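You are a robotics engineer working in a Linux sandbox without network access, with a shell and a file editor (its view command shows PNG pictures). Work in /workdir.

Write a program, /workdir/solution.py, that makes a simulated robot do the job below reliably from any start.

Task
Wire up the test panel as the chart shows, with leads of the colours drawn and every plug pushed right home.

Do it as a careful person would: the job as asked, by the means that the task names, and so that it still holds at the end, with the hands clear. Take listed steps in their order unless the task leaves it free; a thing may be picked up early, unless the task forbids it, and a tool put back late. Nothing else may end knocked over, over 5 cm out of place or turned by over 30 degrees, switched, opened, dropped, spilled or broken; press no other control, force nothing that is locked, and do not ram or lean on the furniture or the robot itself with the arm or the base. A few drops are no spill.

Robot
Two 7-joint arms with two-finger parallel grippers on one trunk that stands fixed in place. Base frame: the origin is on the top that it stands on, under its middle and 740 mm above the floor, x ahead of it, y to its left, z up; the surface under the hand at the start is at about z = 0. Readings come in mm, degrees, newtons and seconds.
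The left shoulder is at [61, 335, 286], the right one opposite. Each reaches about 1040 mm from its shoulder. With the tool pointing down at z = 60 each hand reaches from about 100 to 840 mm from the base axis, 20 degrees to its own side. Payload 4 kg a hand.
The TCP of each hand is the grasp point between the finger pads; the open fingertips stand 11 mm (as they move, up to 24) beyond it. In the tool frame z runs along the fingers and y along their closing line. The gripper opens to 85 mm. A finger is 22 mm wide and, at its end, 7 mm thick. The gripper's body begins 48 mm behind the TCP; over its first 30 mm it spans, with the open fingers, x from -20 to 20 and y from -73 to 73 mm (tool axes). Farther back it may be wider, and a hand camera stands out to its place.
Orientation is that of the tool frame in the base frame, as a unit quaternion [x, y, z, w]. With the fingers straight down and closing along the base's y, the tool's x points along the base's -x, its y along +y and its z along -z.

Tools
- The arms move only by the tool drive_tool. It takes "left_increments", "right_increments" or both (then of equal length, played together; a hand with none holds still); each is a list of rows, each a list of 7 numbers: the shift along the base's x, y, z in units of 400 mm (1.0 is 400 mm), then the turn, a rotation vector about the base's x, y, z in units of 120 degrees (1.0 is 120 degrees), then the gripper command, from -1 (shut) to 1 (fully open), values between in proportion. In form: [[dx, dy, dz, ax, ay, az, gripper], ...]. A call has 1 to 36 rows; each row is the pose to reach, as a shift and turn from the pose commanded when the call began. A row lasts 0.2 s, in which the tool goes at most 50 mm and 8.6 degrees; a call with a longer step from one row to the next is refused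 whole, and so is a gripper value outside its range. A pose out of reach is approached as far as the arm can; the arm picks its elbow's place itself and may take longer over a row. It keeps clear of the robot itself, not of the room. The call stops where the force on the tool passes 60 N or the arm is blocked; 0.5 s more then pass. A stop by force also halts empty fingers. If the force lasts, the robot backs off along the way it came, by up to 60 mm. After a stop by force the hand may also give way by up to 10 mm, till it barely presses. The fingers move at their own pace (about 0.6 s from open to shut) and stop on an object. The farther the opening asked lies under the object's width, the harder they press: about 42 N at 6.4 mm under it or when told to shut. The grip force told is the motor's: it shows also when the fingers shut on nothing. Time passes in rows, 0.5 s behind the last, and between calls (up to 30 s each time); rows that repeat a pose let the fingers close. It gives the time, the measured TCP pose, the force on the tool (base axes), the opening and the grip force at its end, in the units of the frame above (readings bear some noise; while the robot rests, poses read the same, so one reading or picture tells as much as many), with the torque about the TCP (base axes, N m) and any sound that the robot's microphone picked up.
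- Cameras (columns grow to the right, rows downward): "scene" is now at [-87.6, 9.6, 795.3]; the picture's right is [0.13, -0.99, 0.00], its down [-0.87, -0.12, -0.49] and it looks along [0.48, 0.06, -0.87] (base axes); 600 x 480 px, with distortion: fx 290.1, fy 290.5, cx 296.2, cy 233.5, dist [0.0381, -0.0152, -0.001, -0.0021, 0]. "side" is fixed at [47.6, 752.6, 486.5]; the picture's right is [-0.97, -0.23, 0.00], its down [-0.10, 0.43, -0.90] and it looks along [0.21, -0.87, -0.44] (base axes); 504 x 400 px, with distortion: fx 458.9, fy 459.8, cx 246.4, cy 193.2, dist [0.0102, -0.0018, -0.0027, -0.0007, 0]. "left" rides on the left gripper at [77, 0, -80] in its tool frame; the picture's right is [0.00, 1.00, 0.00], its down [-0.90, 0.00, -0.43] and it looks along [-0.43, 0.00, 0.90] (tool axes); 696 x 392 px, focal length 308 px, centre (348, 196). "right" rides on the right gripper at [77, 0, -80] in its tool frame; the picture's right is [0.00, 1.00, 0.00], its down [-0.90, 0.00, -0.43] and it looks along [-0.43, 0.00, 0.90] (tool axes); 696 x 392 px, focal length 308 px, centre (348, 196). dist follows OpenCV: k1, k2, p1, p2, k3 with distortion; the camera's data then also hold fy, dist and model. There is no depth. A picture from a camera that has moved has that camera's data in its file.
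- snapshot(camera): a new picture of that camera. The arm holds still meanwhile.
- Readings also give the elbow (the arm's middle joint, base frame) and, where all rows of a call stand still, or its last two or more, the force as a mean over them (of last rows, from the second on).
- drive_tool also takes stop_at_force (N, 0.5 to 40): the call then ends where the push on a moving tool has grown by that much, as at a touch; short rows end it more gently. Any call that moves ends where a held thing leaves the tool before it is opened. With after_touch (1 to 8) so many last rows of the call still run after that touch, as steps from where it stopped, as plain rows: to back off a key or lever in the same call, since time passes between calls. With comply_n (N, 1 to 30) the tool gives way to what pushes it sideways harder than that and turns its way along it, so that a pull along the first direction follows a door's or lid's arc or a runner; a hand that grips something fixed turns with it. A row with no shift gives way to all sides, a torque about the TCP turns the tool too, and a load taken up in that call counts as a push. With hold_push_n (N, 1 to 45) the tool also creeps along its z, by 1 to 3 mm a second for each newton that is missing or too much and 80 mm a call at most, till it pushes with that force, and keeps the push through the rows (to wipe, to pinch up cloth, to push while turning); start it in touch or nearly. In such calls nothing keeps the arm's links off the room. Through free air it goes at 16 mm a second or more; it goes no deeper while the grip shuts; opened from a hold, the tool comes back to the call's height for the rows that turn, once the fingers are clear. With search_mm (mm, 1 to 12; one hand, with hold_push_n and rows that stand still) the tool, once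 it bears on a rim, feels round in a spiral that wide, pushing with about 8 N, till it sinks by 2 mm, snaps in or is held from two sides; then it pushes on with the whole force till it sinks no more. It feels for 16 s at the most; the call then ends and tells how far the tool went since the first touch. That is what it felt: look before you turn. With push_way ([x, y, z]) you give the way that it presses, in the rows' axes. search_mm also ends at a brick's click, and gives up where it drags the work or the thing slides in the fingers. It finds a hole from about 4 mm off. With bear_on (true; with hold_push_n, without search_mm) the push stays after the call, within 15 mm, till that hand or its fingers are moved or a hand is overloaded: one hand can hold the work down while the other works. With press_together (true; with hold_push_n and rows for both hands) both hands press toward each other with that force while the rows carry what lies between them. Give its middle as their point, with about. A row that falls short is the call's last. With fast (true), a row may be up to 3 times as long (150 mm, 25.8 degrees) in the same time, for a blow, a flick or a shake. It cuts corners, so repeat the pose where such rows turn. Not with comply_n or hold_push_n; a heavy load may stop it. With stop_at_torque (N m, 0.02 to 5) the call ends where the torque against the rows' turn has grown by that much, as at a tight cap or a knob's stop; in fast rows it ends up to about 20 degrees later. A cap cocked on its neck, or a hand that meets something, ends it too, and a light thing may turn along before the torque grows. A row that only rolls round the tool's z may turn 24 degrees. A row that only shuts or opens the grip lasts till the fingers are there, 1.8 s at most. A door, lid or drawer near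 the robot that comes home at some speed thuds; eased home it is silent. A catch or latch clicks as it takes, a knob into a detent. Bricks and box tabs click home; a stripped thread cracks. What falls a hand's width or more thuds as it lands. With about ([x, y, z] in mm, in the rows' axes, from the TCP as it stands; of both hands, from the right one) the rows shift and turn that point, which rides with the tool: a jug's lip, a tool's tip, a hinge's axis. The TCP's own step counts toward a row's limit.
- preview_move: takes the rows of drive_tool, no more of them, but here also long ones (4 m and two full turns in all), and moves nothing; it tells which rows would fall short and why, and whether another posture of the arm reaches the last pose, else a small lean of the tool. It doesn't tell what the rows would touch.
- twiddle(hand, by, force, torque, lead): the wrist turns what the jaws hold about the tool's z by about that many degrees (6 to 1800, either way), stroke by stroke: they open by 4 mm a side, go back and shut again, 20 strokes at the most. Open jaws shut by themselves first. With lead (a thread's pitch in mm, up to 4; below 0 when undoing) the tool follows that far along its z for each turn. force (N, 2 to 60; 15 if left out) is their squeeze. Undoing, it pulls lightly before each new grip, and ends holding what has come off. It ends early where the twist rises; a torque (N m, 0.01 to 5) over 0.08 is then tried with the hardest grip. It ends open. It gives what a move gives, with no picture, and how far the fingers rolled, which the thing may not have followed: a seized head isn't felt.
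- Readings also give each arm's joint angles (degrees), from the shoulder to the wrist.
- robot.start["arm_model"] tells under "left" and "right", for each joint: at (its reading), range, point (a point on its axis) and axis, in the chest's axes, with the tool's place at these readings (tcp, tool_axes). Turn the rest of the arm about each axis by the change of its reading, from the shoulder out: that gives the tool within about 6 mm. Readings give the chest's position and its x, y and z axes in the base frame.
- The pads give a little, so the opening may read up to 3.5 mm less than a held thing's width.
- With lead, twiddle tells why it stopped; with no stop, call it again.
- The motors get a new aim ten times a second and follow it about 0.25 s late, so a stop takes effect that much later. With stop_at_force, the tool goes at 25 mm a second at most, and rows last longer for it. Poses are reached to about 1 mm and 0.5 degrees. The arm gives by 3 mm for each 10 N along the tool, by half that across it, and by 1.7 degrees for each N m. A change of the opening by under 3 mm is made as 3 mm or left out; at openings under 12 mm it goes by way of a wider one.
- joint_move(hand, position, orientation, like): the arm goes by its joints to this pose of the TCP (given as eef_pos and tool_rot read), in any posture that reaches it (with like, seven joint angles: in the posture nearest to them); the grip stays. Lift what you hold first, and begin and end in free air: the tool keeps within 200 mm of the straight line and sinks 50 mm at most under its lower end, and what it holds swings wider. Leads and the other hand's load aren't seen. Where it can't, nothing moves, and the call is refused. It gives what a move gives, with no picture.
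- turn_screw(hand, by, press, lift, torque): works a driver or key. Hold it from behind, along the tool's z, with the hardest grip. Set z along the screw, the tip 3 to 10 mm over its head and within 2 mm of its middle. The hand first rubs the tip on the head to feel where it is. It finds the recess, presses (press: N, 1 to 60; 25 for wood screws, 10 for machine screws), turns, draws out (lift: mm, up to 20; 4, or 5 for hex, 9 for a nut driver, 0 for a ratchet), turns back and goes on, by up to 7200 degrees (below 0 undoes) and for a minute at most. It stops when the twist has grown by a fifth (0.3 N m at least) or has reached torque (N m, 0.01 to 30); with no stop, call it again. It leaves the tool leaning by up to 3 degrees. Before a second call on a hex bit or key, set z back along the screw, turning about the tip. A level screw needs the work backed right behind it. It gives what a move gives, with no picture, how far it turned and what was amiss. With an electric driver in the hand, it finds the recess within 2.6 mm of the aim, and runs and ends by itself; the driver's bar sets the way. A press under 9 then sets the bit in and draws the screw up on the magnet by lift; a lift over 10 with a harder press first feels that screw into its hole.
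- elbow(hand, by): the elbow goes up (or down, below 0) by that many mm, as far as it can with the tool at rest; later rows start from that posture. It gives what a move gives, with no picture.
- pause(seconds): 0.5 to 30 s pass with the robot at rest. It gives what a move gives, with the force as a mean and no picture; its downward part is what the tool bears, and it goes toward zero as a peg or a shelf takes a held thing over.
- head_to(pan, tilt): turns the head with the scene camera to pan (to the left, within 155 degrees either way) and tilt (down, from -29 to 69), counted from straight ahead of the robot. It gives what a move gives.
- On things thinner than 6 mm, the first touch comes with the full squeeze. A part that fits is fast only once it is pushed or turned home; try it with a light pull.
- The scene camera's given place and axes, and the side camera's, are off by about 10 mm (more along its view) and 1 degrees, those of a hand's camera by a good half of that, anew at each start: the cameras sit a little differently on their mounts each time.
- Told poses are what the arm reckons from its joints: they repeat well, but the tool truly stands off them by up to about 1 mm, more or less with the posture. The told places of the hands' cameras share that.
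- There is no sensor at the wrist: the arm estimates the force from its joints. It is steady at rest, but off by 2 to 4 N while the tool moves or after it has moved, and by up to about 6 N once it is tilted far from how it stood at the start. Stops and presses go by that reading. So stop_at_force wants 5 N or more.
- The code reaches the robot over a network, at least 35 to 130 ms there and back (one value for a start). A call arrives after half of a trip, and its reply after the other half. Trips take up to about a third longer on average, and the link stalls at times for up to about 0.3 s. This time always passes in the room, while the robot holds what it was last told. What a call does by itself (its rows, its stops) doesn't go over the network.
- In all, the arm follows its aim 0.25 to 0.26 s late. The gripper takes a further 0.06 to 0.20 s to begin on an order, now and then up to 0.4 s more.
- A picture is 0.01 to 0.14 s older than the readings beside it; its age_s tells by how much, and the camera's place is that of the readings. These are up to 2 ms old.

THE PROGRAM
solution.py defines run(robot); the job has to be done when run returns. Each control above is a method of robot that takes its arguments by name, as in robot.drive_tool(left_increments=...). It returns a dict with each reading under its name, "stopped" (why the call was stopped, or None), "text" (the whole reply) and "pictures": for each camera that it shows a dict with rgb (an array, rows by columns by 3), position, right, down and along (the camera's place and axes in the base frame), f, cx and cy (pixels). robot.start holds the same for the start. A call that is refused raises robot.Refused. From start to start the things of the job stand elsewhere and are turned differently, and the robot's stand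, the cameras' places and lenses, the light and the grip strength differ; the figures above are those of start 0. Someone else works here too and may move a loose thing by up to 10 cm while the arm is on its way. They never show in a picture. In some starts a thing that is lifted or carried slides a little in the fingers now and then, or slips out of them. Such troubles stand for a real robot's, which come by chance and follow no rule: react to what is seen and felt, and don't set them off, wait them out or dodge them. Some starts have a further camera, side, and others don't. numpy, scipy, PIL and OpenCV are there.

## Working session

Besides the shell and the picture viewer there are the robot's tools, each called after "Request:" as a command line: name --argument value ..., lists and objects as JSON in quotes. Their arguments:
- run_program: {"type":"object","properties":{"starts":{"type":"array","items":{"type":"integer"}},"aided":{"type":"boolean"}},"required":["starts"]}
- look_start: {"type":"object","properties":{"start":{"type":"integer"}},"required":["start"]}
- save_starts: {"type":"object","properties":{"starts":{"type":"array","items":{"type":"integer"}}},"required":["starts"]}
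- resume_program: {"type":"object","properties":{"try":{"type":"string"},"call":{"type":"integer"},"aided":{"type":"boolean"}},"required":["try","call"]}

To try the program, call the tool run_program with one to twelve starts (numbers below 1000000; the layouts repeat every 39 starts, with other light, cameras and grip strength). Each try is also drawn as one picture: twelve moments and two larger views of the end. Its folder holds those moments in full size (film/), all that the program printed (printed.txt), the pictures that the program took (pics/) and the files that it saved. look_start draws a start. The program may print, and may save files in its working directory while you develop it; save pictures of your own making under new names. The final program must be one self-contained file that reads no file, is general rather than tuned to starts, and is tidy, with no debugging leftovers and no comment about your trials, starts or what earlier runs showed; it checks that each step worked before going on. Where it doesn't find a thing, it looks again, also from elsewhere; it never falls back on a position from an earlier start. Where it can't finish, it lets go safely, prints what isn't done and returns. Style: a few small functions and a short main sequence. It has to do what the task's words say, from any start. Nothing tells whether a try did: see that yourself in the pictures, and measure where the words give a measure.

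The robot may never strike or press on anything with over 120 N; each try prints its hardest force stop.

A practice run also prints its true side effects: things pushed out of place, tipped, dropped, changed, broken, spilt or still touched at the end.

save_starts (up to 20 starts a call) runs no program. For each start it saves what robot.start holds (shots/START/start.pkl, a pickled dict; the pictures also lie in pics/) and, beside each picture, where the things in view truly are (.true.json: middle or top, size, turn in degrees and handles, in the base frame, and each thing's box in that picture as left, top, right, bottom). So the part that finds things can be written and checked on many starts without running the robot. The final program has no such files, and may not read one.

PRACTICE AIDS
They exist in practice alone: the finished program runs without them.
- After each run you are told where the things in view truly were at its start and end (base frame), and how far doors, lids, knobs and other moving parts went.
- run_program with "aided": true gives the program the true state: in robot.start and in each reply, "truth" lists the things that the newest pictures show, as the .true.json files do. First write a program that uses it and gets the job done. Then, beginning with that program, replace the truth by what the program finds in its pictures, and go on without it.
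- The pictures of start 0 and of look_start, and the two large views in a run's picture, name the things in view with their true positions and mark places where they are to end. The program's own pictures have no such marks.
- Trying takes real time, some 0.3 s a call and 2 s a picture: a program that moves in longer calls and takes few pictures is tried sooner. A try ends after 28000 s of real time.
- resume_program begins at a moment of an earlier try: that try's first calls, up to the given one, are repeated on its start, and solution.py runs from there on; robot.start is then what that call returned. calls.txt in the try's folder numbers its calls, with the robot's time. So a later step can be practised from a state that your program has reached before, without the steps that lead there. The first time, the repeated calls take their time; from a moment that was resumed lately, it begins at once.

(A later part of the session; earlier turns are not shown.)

View /workdir/v/m.png

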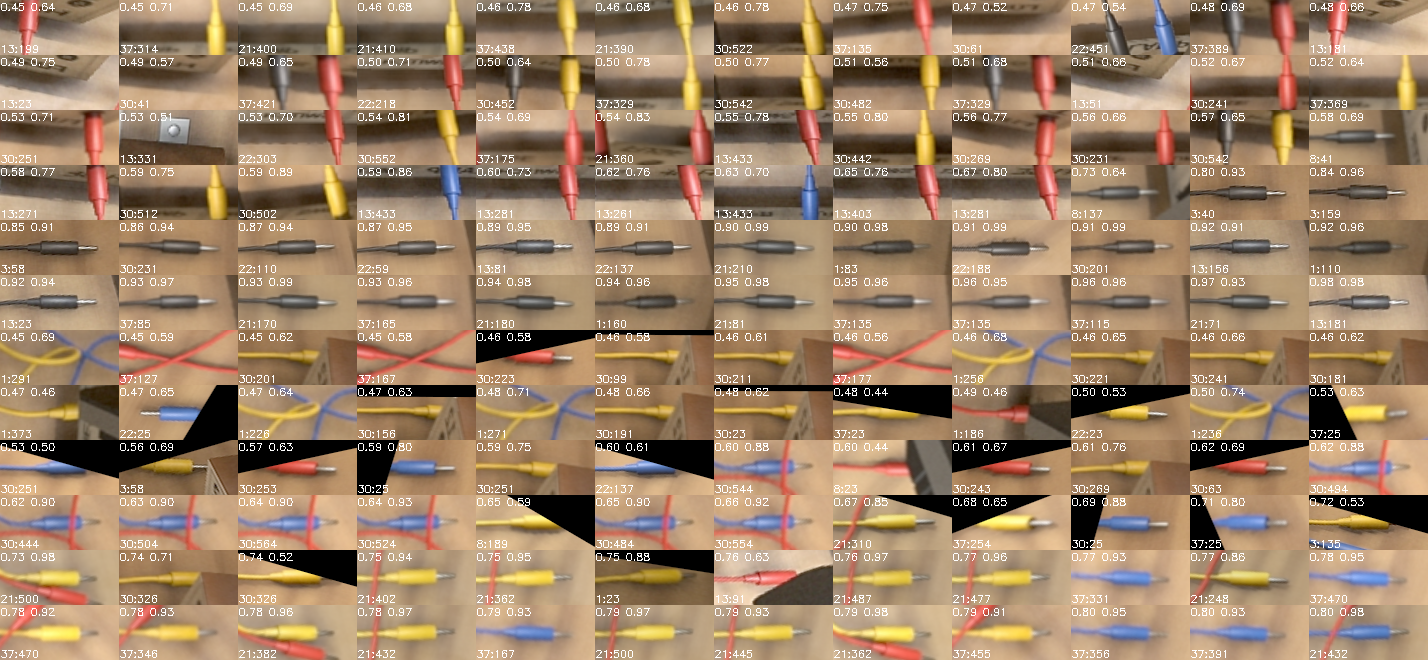

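```bash
cd /workdir && wc -l src/*.py && cat mk.sh && cat src/a_base.py src/b_panel.py
```

```text
  230 src/a_base.py
  128 src/b_panel.py
   96 src/c_plugs.py
  110 src/d_bench.py
  232 src/e_handle.py
  169 src/f_task.py
   64 src/z_debug.py
 1029 total
cd /workdir; if [ "$1" = final ]; then cat src/[a-y]_*.py > solution.py; else cat src/[a-z]_*.py > solution.py; fi; python -c "import solution"
"""Wires the test panel as its chart shows, with the left arm and its hand camera.

A hand pose is [x, y, z, yaw, tilt, roll] of the point between the fingertips; a plug's pose is
[x, y, z, yaw, pitch] of its middle, with the pin ahead. Lengths are mm, angles degrees.
"""
from collections import namedtuple
from functools import cached_property
from itertools import combinations, product

import cv2
import numpy as np
from scipy.optimize import least_squares
from scipy.spatial.transform import Rotation

SHOULDER = np.array([61.0, 335.0, 286.0])
GRIP_DEPTH = 19.5
WRIST_TO_GRIP = 329.0
WRIST_RANGE = (254.0, 720.0)
DOWN = Rotation.from_quat([0, 1, 0, 0])

SOCKET_HEIGHT = 42.0
SOCKET_OFFSETS = np.array([208.0 - 76 * (i // 2) - 36 * (i % 2) for i in range(12)])
PANEL_HALF_WIDTH = 232.0
PIN_TIP, BARREL_FRONT, BARREL_REAR, TAIL_END = 28.0, 12.0, -18.0, -28.0
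PLUG_RADIUS = 5.6
GRIP_ON_PLUG = -6.0
INKS = {"red": (0.8, 0.2, 0.17), "yellow": (0.95, 0.75, 0.2),
        "blue": (0.18, 0.35, 0.75), "black": (0.17, 0.17, 0.17)}


class Trouble(Exception):
    """A step did not work."""


# ---------------------------------------------------------------- geometry

def unit(vectors):
    return vectors / (np.linalg.norm(vectors, axis=-1, keepdims=True) + 1e-9)


def heading(yaw, pitch=0.0):
    yaw, pitch = np.broadcast_arrays(np.radians(yaw), np.radians(pitch))
    return np.stack([np.cos(yaw) * np.cos(pitch), np.sin(yaw) * np.cos(pitch), np.sin(pitch)], -1)


def bearing(vector):
    return np.degrees(np.arctan2(vector[1], vector[0]))


def wrap(angle, middle=0.0):
    return (angle - middle + 180) % 360 - 180 + middle


def apart(a, b):
    return np.linalg.norm(np.asarray(a)[..., :2] - np.asarray(b)[..., :2], axis=-1)


def ramp(value, low, high):
    return np.clip((value - low) / (high - low), 0, 1)


def square(size):
    return np.ones((size, size), np.uint8)


def pose_at(point, yaw=0.0, tilt=0.0, roll=0.0, z=None):
    return np.array([point[0], point[1], point[2] if z is None else z, yaw, tilt, roll], float)


def turn_of(pose):
    return Rotation.from_euler("ZYX", pose[3:] * [1, -1, 1], degrees=True)


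def tool_of(pose):
    """The TCP's position and orientation for a hand pose."""
    turn = turn_of(pose)
    return pose[:3] + turn.apply([0, 0, GRIP_DEPTH]), turn * DOWN


def along_plug(plug, distance):
    return plug[:3] + np.multiply.outer(distance, heading(plug[3], plug[4]))


def within_reach(pose, may_tilt=True):
    """The pose, leant toward or away from the shoulder as little as the arm's length needs."""
    outward = heading(bearing(pose[:3] - SHOULDER) - pose[3])[:2] * [may_tilt, 1]
    for lean in sorted(range(-28, 36), key=abs):
        leant = pose + np.r_[0, 0, 0, 0, lean * outward]
        wrist = pose[:3] + turn_of(leant).apply([0, 0, WRIST_TO_GRIP])
        if WRIST_RANGE[0] < np.linalg.norm(wrist - SHOULDER) < WRIST_RANGE[1]:
            return leant
    return leant


def finger_blocks(hand, opening):
    """The corners of each finger's end and of the links behind it."""
    half = opening / 2
    tip = 52.65 - np.sqrt(57.15 ** 2 - (half - 6) ** 2)
    end = [(11, half, tip), (11, half + 8, tip), (11, half + 15, tip + 25), (11, half, tip + 40)]
    links = [(14, half + 4, tip + 38), (16, half + 26, tip + 38), (20, 8, 70), (20, 66, 85)]
    return [hand[:3] + turn_of(hand).apply([(ahead * x, side * y, z) for x, y, z in block for ahead in (-1, 1)])
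            for block in (end, links) for side in (-1, 1)]


# ---------------------------------------------------------------- arm and camera

class View:
    """A picture of the hand camera, with the camera's corrected place."""

    def __init__(self, picture, mount, hand, opening):
        self.picture, self.hand, self.opening = picture, hand, opening
        self.rgb = np.asarray(picture["rgb"], np.float32)
        self.remount(mount)

    def remount(self, mount):
        told = np.stack([self.picture[key] for key in ("right", "down", "along")], 1)
        self.mount, self.eye = mount, self.picture["position"] + told @ mount[:3]
        self.axes = told @ Rotation.from_rotvec(mount[3:], degrees=True).as_matrix()

    def from_hand(self):
        """The same view in the hand's own frame."""
        back = turn_of(self.hand).inv()
        place = {key: back.apply(self.picture[key]) for key in ("right", "down", "along")}
        place["position"] = back.apply(self.picture["position"] - self.hand[:3])
        return View({**self.picture, **place}, self.mount, np.zeros(6), self.opening)

    def pixels(self, points):
        local = (points - self.eye) @ self.axes
        centre = [self.picture["cx"], self.picture["cy"]]
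        return self.picture["f"] * local[..., :2] / np.maximum(local[..., 2:], 1.0) + centre

    def on_table(self, point):
        """The place at a lying plug's height that is seen behind the point."""
        return self.eye + (point - self.eye) * (self.eye[2] - PLUG_RADIUS) / (self.eye[2] - point[2])

    def sample(self, image, points, outside=0.0):
        """The image's values at a two-dimensional array of points of the room."""
        return cv2.remap(image, self.pixels(points).astype(np.float32), None, cv2.INTER_LINEAR,
                         borderMode=cv2.BORDER_CONSTANT, borderValue=[outside] * 4)

    def covered_by(self, points):
        mask = np.zeros(self.rgb.shape[:2], np.uint8)
        cv2.fillConvexPoly(mask, cv2.convexHull(self.pixels(points).round().astype(np.int32)), 1)
        return mask

    @cached_property
    def fingers(self):
        masks = [self.covered_by(block) for block in finger_blocks(self.hand, self.opening)]
        return np.max(masks, 0)

    @cached_property
    def brightness(self):
        return np.log(cv2.GaussianBlur(self.rgb[..., :2].mean(2), (0, 0), 0.6) + 6)

    @cached_property
    def smooth(self):
        return cv2.GaussianBlur(self.rgb, (0, 0), 0.7) + 6

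    @cached_property
    def colours(self):
        """For each colour of lead, how surely each pixel has it, judged against the table."""
        levels = np.log(self.smooth)
        tints = -np.diff(levels, axis=2)
        reddish, yellowish = np.moveaxis(tints - np.median(tints[:200:3, ::3], axis=(0, 1)), 2, 0)
        bluish = -reddish - yellowish
        shade = cv2.morphologyEx(levels[..., 0], cv2.MORPH_BLACKHAT, square(45))
        dark = ramp(cv2.morphologyEx(shade, cv2.MORPH_CLOSE, square(13)), 0.3, 0.6)
        grey = ramp(bluish + 0.25 * shade, 0.1, 0.25) * ramp(cv2.dilate(bluish, square(5)), 0.05, 0.17)
        near_blue = ramp(cv2.dilate(bluish, square(7)), 0.85, 1.0)
        return {"red": ramp(reddish - 0.5 * np.maximum(yellowish, 0), 0.15, 0.45),
                "yellow": ramp(yellowish - 2 * reddish, 0.2, 0.55),
                "blue": ramp(bluish, 0.5, 0.8) * near_blue,
                "black": dark * grey * (1 - near_blue) * (1 - self.fingers)}


class Arm:
    """The left arm: where it was told to be (aim), where it is (at), and its camera's mounting error."""

    def __init__(self, robot):
        self.robot, self.mount, self.opening = robot, np.zeros(6), 85.0
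        self.aim = np.zeros(6)
        self.take_reply(robot.start)

    def take_reply(self, reply, aim=None):
        turn = Rotation.from_quat(reply["left_tool_rot"]) * DOWN.inv()
        self.at = np.r_[reply["left_eef_pos"] - turn.apply([0, 0, GRIP_DEPTH]),
                        turn.as_euler("ZYX", degrees=True) * [1, -1, 1]]
        self.at[3] = wrap(self.at[3], -60)
        self.reply, self.width = reply, reply["left_width"]
        self.force = np.array(reply["left_ft_force"], float)
        self.aim = self.at.copy() if aim is None or reply["stopped"] else aim

    def go(self, *poses, speed=240.0, opening=None, rest=0, **options):
        """Eases from pose to pose; tells whether it got through without a stop."""
        self.opening = self.opening if opening is None else opening
        path = []
        for start, end in zip((self.aim,) + poses, poses):
            rows = 1.5 * max(np.linalg.norm((end - start)[:3]) / (0.2 * speed), np.abs(end - start)[3:].sum() / 8.4)
            share = np.linspace(0, 1, int(rows) + 2)[1:]
            path += list(start + np.outer(share ** 2 * (3 - 2 * share), end - start))
        path += path[-1:] * rest
        while path:
            far = [i for i, pose in enumerate(path) if abs(pose[3] - self.aim[3]) > 160]
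            count = min(far + [36])
            if not self.drive(path[:count], options):
                return False
            path = path[count:]
        return True

    def drive(self, path, options):
        origin, facing = tool_of(self.aim)
        rows = [np.r_[(place - origin) / 400, (turn * facing.inv()).as_rotvec(degrees=True) / 120,
                      self.opening / 42.5 - 1].tolist() for place, turn in map(tool_of, path)]
        self.take_reply(self.robot.drive_tool(left_increments=rows, **options), path[-1])
        return not self.reply["stopped"]

    def settle(self, pose, tolerance):
        """Goes to a pose near by in free air and takes out what is left of the error."""
        for _ in range(3):
            if np.abs(self.at - pose).max() > tolerance:
                self.aim = self.at.copy()
                self.go(pose, speed=60, rest=1)

    def grip(self, opening):
        self.go(self.aim, opening=opening, rest=2)

    def look(self):
        return View(self.robot.snapshot(camera="left")["pictures"]["left"], self.mount, self.at, self.width)


# ---------------------------------------------------------------- panel and chart

class Panel:
    """The panel's frame: x into its face, y along the sockets toward the first, z up from the table."""

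    def __init__(self, x, y, yaw):
        self.origin, self.yaw = np.array([x, y, 0.0]), yaw
        self.axes = Rotation.from_euler("z", yaw, degrees=True).as_matrix()

    def point(self, x, y, z):
        return self.origin + np.stack(np.broadcast_arrays(x, y, z), -1) @ self.axes.T

    def local(self, points):
        return (points - self.origin) @ self.axes

    def socket(self, index):
        return self.point(0, SOCKET_OFFSETS[index], SOCKET_HEIGHT)

    def pose(self, x, y, z, yaw=0.0, tilt=0.0, roll=0.0):
        return pose_at(self.point(x, y, z), self.yaw + yaw, tilt, roll)


def spot_panel(view):
    """Finds the row of twelve dark discs at socket height; None if it is not in the picture."""
    xs, ys = np.arange(200.0, 640.0), np.arange(-520.0, 520.0)
    grid = np.stack(np.broadcast_arrays(xs[:, None], ys, SOCKET_HEIGHT), -1)

    def circle(radius, angles):
        return [view.sample(view.brightness, grid + radius * heading(90, a), np.nan) for a in angles]

    contrast = np.min(circle(12, (15, -40, -90, -140, 165)), 0) - np.max(circle(4.5, range(0, 360, 60)), 0)
    disc = np.nan_to_num(np.clip(contrast, -0.1, 0.3), nan=0.05).astype(np.float32)
    disc = cv2.dilate(disc, np.ones((3, 9), np.uint8))
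    best, panel = 0.12, None
    for yaw in np.arange(-15, 15.1, 0.5):
        shifts = np.outer(SOCKET_OFFSETS, heading(yaw + 90)[:2]).round().astype(int)
        score = cv2.blur(sum(np.roll(disc, -shift, (0, 1)) for shift in shifts) / 12, (5, 3))
        i, j = np.unravel_index(score.argmax(), score.shape)
        if score[i, j] > best:
            best, panel = score[i, j], Panel(xs[i], ys[j], yaw)
    return panel


def sight_sockets(view, panel, leeway):
    """The pixel of each empty socket that shows within leeway of its expected place."""
    step = 0.25
    span = np.arange(-10 - leeway, 10 + leeway + step / 2, step)
    radius = np.hypot(*np.meshgrid(*[np.arange(-10, 10 + step / 2, step)] * 2))
    pattern = (ramp(radius, 7.1, 8.3) + 0.3 * ramp(abs(radius - 2.8), 1, 0)).astype(np.float32)
    sightings = {}
    for index, offset in enumerate(SOCKET_OFFSETS):
        patch = view.sample(view.brightness, panel.point(0, offset + span, SOCKET_HEIGHT + span[:, None]))
        _, match, _, place = cv2.minMaxLoc(cv2.matchTemplate(np.exp(patch), pattern, cv2.TM_CCOEFF_NORMED))
        y, z = np.array(place) * step - leeway
        if match > 0.88 and max(abs(y), abs(z)) < leeway:
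            sightings[index] = view.pixels(panel.point(0, offset + y, SOCKET_HEIGHT + z))
    return sightings


def adjust(views, panel, mount, leeway):
    """The panel's place and the camera's mounting error that agree best with all the views."""
    sightings = [(view, seen) for view in views if (seen := sight_sockets(view, panel, leeway))]
    if len(sightings) < 0.6 * len(views):
        raise Trouble("the sockets do not show where the panel seemed to be")

    def misfit(values):
        trial, errors = Panel(*values[6:]), [values[:6] * np.repeat([0.1, 0.8], 3)]
        for view in views:
            view.remount(values[:6])
        for view, seen in sightings:
            errors.append((view.pixels(trial.socket(list(seen))) - list(seen.values())).ravel())
        return np.concatenate(errors)

    values = least_squares(misfit, np.r_[mount, panel.origin[:2], panel.yaw], loss="soft_l1", f_scale=0.5).x
    misfit(values)
    return Panel(*values[6:]), values[:6]


def chart_dots(ink):
    """The chart's twelve dots from left to right: the thick spots of ink that make an even row."""
    depth = cv2.distanceTransform((ink.max(2) > 0.42).astype(np.uint8), cv2.DIST_L2, 5)
    for core in (4.5, 3.8, 5.3, 3.0):
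        _, _, sizes, spots = cv2.connectedComponentsWithStats((depth > core).astype(np.uint8))
        spots = spots[sizes[:, 2:4].max(1) < 14]
        spots = spots[np.argsort(spots[:, 0])]
        for first, last in combinations(range(len(spots)), 2):
            way = unit(spots[last] - spots[first])
            between = spots[first:last + 1]
            row = between[abs((between - spots[first]) @ [-way[1], way[0]]) < 2.5]
            gaps = np.diff(row[:, 0])
            if len(row) == 12 and way[0] > 0.9 and gaps.min() > max(15, 0.6 * gaps.max()):
                return row
    return None


def arc_match(share, start, end):
    """How well the best bow that hangs between two dots lies on ink of their colour."""
    angle = np.linspace(0.15, np.pi - 0.15, 50)[:, None]
    sags = np.array([(skew * sag, sag) for sag in range(12, 90) for skew in np.arange(-0.5, 0.51, 0.04)])
    arcs = (start + end) / 2 + np.cos(angle) * (end - start) / 2 + np.sin(angle) ** 0.6 * sags[:, None]
    return cv2.remap(share, arcs.astype(np.float32), None, cv2.INTER_LINEAR).mean(1).max()


def pairings(dots, pairs):
    """All ways to use up the dots with the given pairs."""
    if not dots:
        return [[]]
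    return [[(dots[0], other)] + rest for other in dots if (dots[0], other) in pairs
            for rest in pairings([dot for dot in dots[1:] if dot != other], pairs)]


def chart_links(view):
    """The links drawn on the chart as (left socket, right socket, colour); None if not all are clear."""
    rgb = cv2.GaussianBlur(view.rgb[::-1, ::-1].copy(), (0, 0), 0.6)
    ink = 1 - rgb / (cv2.morphologyEx(rgb, cv2.MORPH_CLOSE, square(25)) + 1)
    dots = chart_dots(ink * (1 - view.fingers[::-1, ::-1, None]))
    if dots is None:
        return None
    kinds = (ink @ unit(1 - np.array(list(INKS.values()))).T).argmax(2)
    dot_kinds = [kinds[round(y), round(x)] for x, y in dots]
    shares = [((kinds == kind) * ramp(ink.max(2), 0.15, 0.4)).astype(np.float32) for kind in range(len(INKS))]
    matches = {(i, j): arc_match(shares[dot_kinds[i]], dots[i], dots[j])
               for i, j in combinations(range(12), 2) if dot_kinds[i] == dot_kinds[j]}
    options = pairings(list(range(12)), [pair for pair in matches if matches[pair] > 0.78])
    best = max(options, key=lambda pairs: sum(map(matches.get, pairs)), default=None)
    return best and [(i, j, list(INKS)[dot_kinds[i]]) for i, j in best]
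```

```bash
cd /workdir && cat src/c_plugs.py src/d_bench.py
```

```text
# ---------------------------------------------------------------- plugs in pictures

def plug_scores(view, colour, middles, yaw):
    """How much the picture looks like a level plug at each of the places, from 0 to 1."""
    axis = heading(yaw)
    sides = unit(np.cross(axis, middles - view.eye))[:, None]

    def share(alongs, acrosses):
        along, across = np.array(list(product(alongs, acrosses))).T[..., None]
        return view.sample(view.colours[colour], middles[:, None] + along * axis + across * sides).mean(1)

    barrel, flanks = share(range(-17, 12, 4), (-4, 0, 4)), share(range(-15, 12, 6), (-8.5, 8.5))
    cord, neck = share((-22, -27, -32, -37, -42), (0,)), share((-24, -28), (-5.5, 5.5))
    ahead = (share((17, 21, 25), (-4, 4)) + share((20, 32, 36), (0,))) / 2
    return barrel ** 2 * (1 - 0.8 * flanks) * (1 - 0.7 * ahead) * (0.5 + 0.5 * cord) * (1 - 0.3 * neck)


def spot_plugs(view, colour, centre, radius, least=0.45):
    """The rough poses of the plugs of one colour that lie on the table round a place, the clearest first."""
    span = np.arange(-radius, radius, 1.5)
    grid = np.stack(np.broadcast_arrays(centre[0] + span[:, None], centre[1] + span, PLUG_RADIUS), -1)
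    top = view.sample(view.colours[colour], grid)
    middles = grid[(cv2.blur(top, (5, 5)) > 0.65) & (cv2.blur(top, (25, 25)) < 0.7)][:30000]
    if not len(middles):
        return []
    yaws = np.arange(-180, 180, 6.0)
    scores = np.array([plug_scores(view, colour, middles, yaw) for yaw in yaws])
    best, plugs = scores.max(0), []
    while best.max() > least:
        index = best.argmax()
        plugs.append(np.r_[middles[index], yaws[scores[:, index].argmax()], 0])
        for part in along_plug(plugs[-1], range(-24, 19, 6)):
            best[apart(middles, part) < 8] = 0
    return plugs


def outline_strokes():
    """Short strokes along a plug's edges, as (along, across, bulge) at both ends, and the part that each is of."""
    def arc(along, radius, angles):
        return [(along, radius * np.cos(angle), radius * np.sin(angle)) for angle in np.radians(angles)]

    lines = [("side", [(along, 2.5 + 0.13 * (along - TAIL_END), 0) for along in np.linspace(-27.5, -22, 4)]),
             ("side", arc(-17.5, 5.5, [-45, -25, -5])),
             ("side", [(along, 5.5, 0) for along in np.linspace(-16, 8, 9)]),
             ("rim", arc(BARREL_REAR, 5.0, [45, 60, 75, 90])),
             ("rim", arc(TAIL_END, 2.4, [40, 65, 90])),
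             ("front", arc(11.3, 5.45, range(0, 91, 18))),
             ("pin", [(24, 2, 0), (26.2, 2, 0), (PIN_TIP, 0.8, 0), (PIN_TIP, 0, 0.6)])]
    parts, half = zip(*[(part, line[i:i + 2]) for part, line in lines for i in range(len(line) - 1)])
    return np.concatenate([half, np.array(half)[:, ::-1] * [1, -1, 1]]), np.array(parts * 2)


STROKES, STROKE_PARTS = outline_strokes()


def outline(view, plug):
    """The pixels of the plug's outline and the way outward at each."""
    axis, sight = heading(plug[3], plug[4]), plug[:3] - view.eye
    side = unit(np.cross(axis, sight))
    ends = view.pixels(plug[:3] + STROKES @ [axis, side, np.cross(axis, side) * np.sign(sight @ axis)])
    return ends.mean(1), unit(ends[:, 1] - ends[:, 0]) @ [[0, -1], [1, 0]]


def edges_near(view, colour, plug, leeway):
    """The picture's edges within leeway pixels of the outline: their pixels, normals and sureness."""
    pixels, normals = outline(view, plug)
    steps = np.arange(-leeway, leeway + 0.01, 0.1)

    def across(image, shift):
        places = pixels[:, None] + (steps + shift)[:, None] * normals[:, None]
        return cv2.remap(image, places.astype(np.float32), None, cv2.INTER_CUBIC, borderValue=[1] * 4)

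    inner, outer = across(view.smooth, -0.8), across(view.smooth, 0.8)
    contrast = np.linalg.norm(outer - inner, axis=2) / inner.mean((1, 2))[:, None]
    fading = np.clip(across(view.colours[colour], -2) - across(view.colours[colour], 2.5), 0.1, 1)
    fading[np.isin(STROKE_PARTS, ("pin", "rim"))] = 1
    strength = contrast * fading * (1 - 0.5 * (steps / leeway) ** 2)
    sureness = ramp(strength.max(1), 0.03, 0.15) * (across(view.fingers, 1).max(1) == 0)
    return pixels + steps[strength.argmax(1), None] * normals, normals, sureness


def fit_plug(view, colour, guess, slack, hidden=()):
    """The pose near the guess whose outline fits the picture best, and the share of the outline that fits."""
    def gaps(values):
        pose, swelling = values[:5], values[5] * (STROKE_PARTS != "rim")
        return ((outline(view, pose)[0] - pixels) * normals).sum(1) + swelling

    shown = ~np.isin(STROKE_PARTS, hidden)
    values = start = np.r_[guess, 0]
    for leeway in (7, 4, 2.5, 1.5):
        pixels, normals, sureness = edges_near(view, colour, values[:5], leeway)
        values = least_squares(lambda trial: np.r_[0.7 * (np.arcsinh(3 * gaps(trial)) * sureness)[shown],
                                                   (trial - start) / [*slack, 0.7]], values).x
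    return values[:5], np.mean((sureness * (abs(gaps(values)) < 1.1))[shown])


# ---------------------------------------------------------------- the bench

PANEL_BLOCKS = [((0, -232, 0), (80, 232, 72)), ((16, -215, 0), (65, 215, 125)), ((95, -295, 0), (330, 295, 275))]
WALL_BLOCK = ((-600, -900, 0), (600, -480, 900))
ROBOT_BLOCKS = [((-60, -35, 0), (100, 35, 78)), ((-120, -25, 0), (22, 25, 900)),
                ((8, 282, 0), (114, 388, 340)), ((8, -388, 0), (114, -282, 900))]


def hand_points(opening):
    """Points all over the hand and its camera, from the grip point (ahead, left, up)."""
    half, heights = opening / 2, np.r_[-4:100:8, 100:260:16]
    wide = np.interp(heights, [-4, 20, 36, 44, 85, 120, 140], [half + 7, half + 12, half + 14, half + 27, 66, 66, 46])
    ahead = np.interp(heights, [28, 36, 68, 92, 100], [11, 14, 20, 20, 42])
    behind = np.interp(heights, [28, 36, 68, 76, 140, 210, 225], [11, 14, 20, 102, 102, 85, 46])
    return np.concatenate([np.c_[share * (ahead + behind) - behind, side * wide, heights]
                           for share, side in product(np.linspace(0, 1, 4), np.linspace(-1, 1, 7))
                           if share > 0.5 or abs(side) < 0.7])


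def distance_to(blocks, points):
    low, high = np.array(blocks, float).transpose(1, 0, 2)[:, :, None]
    beyond = np.maximum(low - points, points - high)
    return (np.linalg.norm(np.maximum(beyond, 0), axis=2) + np.minimum(beyond.max(2), 0)).min()


class Bench:
    """The arm among the things on the table; knows which sockets are filled, and with what."""

    def __init__(self, arm, panel):
        self.arm, self.panel, self.seated, self.failures = arm, panel, {}, []

    def clearance(self, pose, opening):
        points = pose[:3] + turn_of(pose).apply(hand_points(opening))
        plugs = [((-32, y - 5, 37), (0, y + 5, 47)) for y in SOCKET_OFFSETS[list(self.seated)]]
        return min(distance_to(PANEL_BLOCKS + [WALL_BLOCK] + plugs, self.panel.local(points)),
                   distance_to(ROBOT_BLOCKS, points))

    def above(self, pose, opening):
        """The lowest pose in reach, at or over the given one, in which the hand stands free."""
        poses = [within_reach(pose + [0, 0, rise, 0, 0, 0]) for rise in range(0, 130, 10)]
        return max(poses, key=lambda raised: min(self.clearance(raised, opening), 8))

    def travel(self, goal, opening=None, floor=70, speed=240.0):
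        """Goes up as far as needed, across and down."""
        arm = self.arm
        width = max(arm.width, opening or 0)

        def route(height):
            return [within_reach(pose_at(pose, *pose[3:], z=max(pose[2], height))) for pose in (arm.aim, goal)]

        def room(height):
            return min(10, *(self.clearance(pose, width) for pose in np.linspace(*route(height), 16)))

        up, over = route(max(range(floor, floor + 130, 20), key=room))
        risen = up[2] < arm.aim[2] + 6 or arm.go(up, speed=speed)
        if not (risen and arm.go(over, goal, opening=opening, speed=speed, rest=1)):
            raise Trouble(f"the arm was stopped on its way: {arm.reply['stopped']}")
        arm.settle(goal, 2.5)

    def look_from(self, pose, opening=85.0):
        self.travel(self.above(pose, opening), opening)
        return self.arm.look()

    def overview(self, x, y, height=270, yaw=0.0):
        """A picture from high over a place in the panel's frame."""
        place = self.panel.point(x, y, height) + 20 * heading(yaw)
        return self.look_from(pose_at([max(place[0], 200), *place[1:]], yaw, -15))

    def open_table(self, view, points):
        """Whether the view shows table at the points: no panel, chart, robot or finger."""
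        corners = [self.panel.point(*np.transpose(list(product(*zip(*block))))) for block in PANEL_BLOCKS[:2]]
        hidden = np.max([view.covered_by(block) for block in corners] + [view.fingers], 0)
        x, y, _ = np.moveaxis(self.panel.local(points), -1, 0)
        table = (y > -490) & (y < 530) & (x < np.where(y > 300, 290, 110)) & (points[..., 0] > 40)
        return table & (view.sample(hidden, points, 1) == 0)


class Survey:
    """What the views so far show of the leads: their loose plugs, and a map of each colour."""

    def __init__(self, bench):
        self.bench, self.plugs = bench, {colour: [] for colour in INKS}
        self.grid = bench.panel.point(np.arange(-400.0, 300, 2)[:, None], np.arange(-500.0, 700, 2), PLUG_RADIUS)
        self.maps = {colour: np.zeros(self.grid.shape[:2], np.uint8) for colour in INKS}

    def add(self, view):
        bench = self.bench
        table = bench.open_table(view, self.grid)
        seated = [view.on_table(bench.panel.point(-15, SOCKET_OFFSETS[index], SOCKET_HEIGHT)) for index in bench.seated]
        for colour, plugs in self.plugs.items():
            self.maps[colour] |= table & (view.sample(view.colours[colour], self.grid) > 0.5)
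            for plug in spot_plugs(view, colour, view.hand, 450):
                known = any(apart(plug, other) < 13 for other in plugs + seated)
                if not known and bench.open_table(view, plug[None, None, :3]).all():
                    plugs.append(plug)
        return self

    def lead_at(self, colour, place):
        """Where on the map the lead lies that passes nearest to a place."""
        _, pieces = cv2.connectedComponents(cv2.dilate(self.maps[colour], square(7)))
        nearest = np.where(pieces > 0, apart(self.grid, place), np.inf).argmin()
        return (pieces > 0) & (pieces == pieces.flat[nearest])

    def clutter(self, colour, plug):
        """Points on all leads but the one with this plug."""
        others = [found & ~self.lead_at(colour, plug) if other == colour else found
                  for other, found in self.maps.items()]
        return self.grid[np.any(others, 0)][::3]
```

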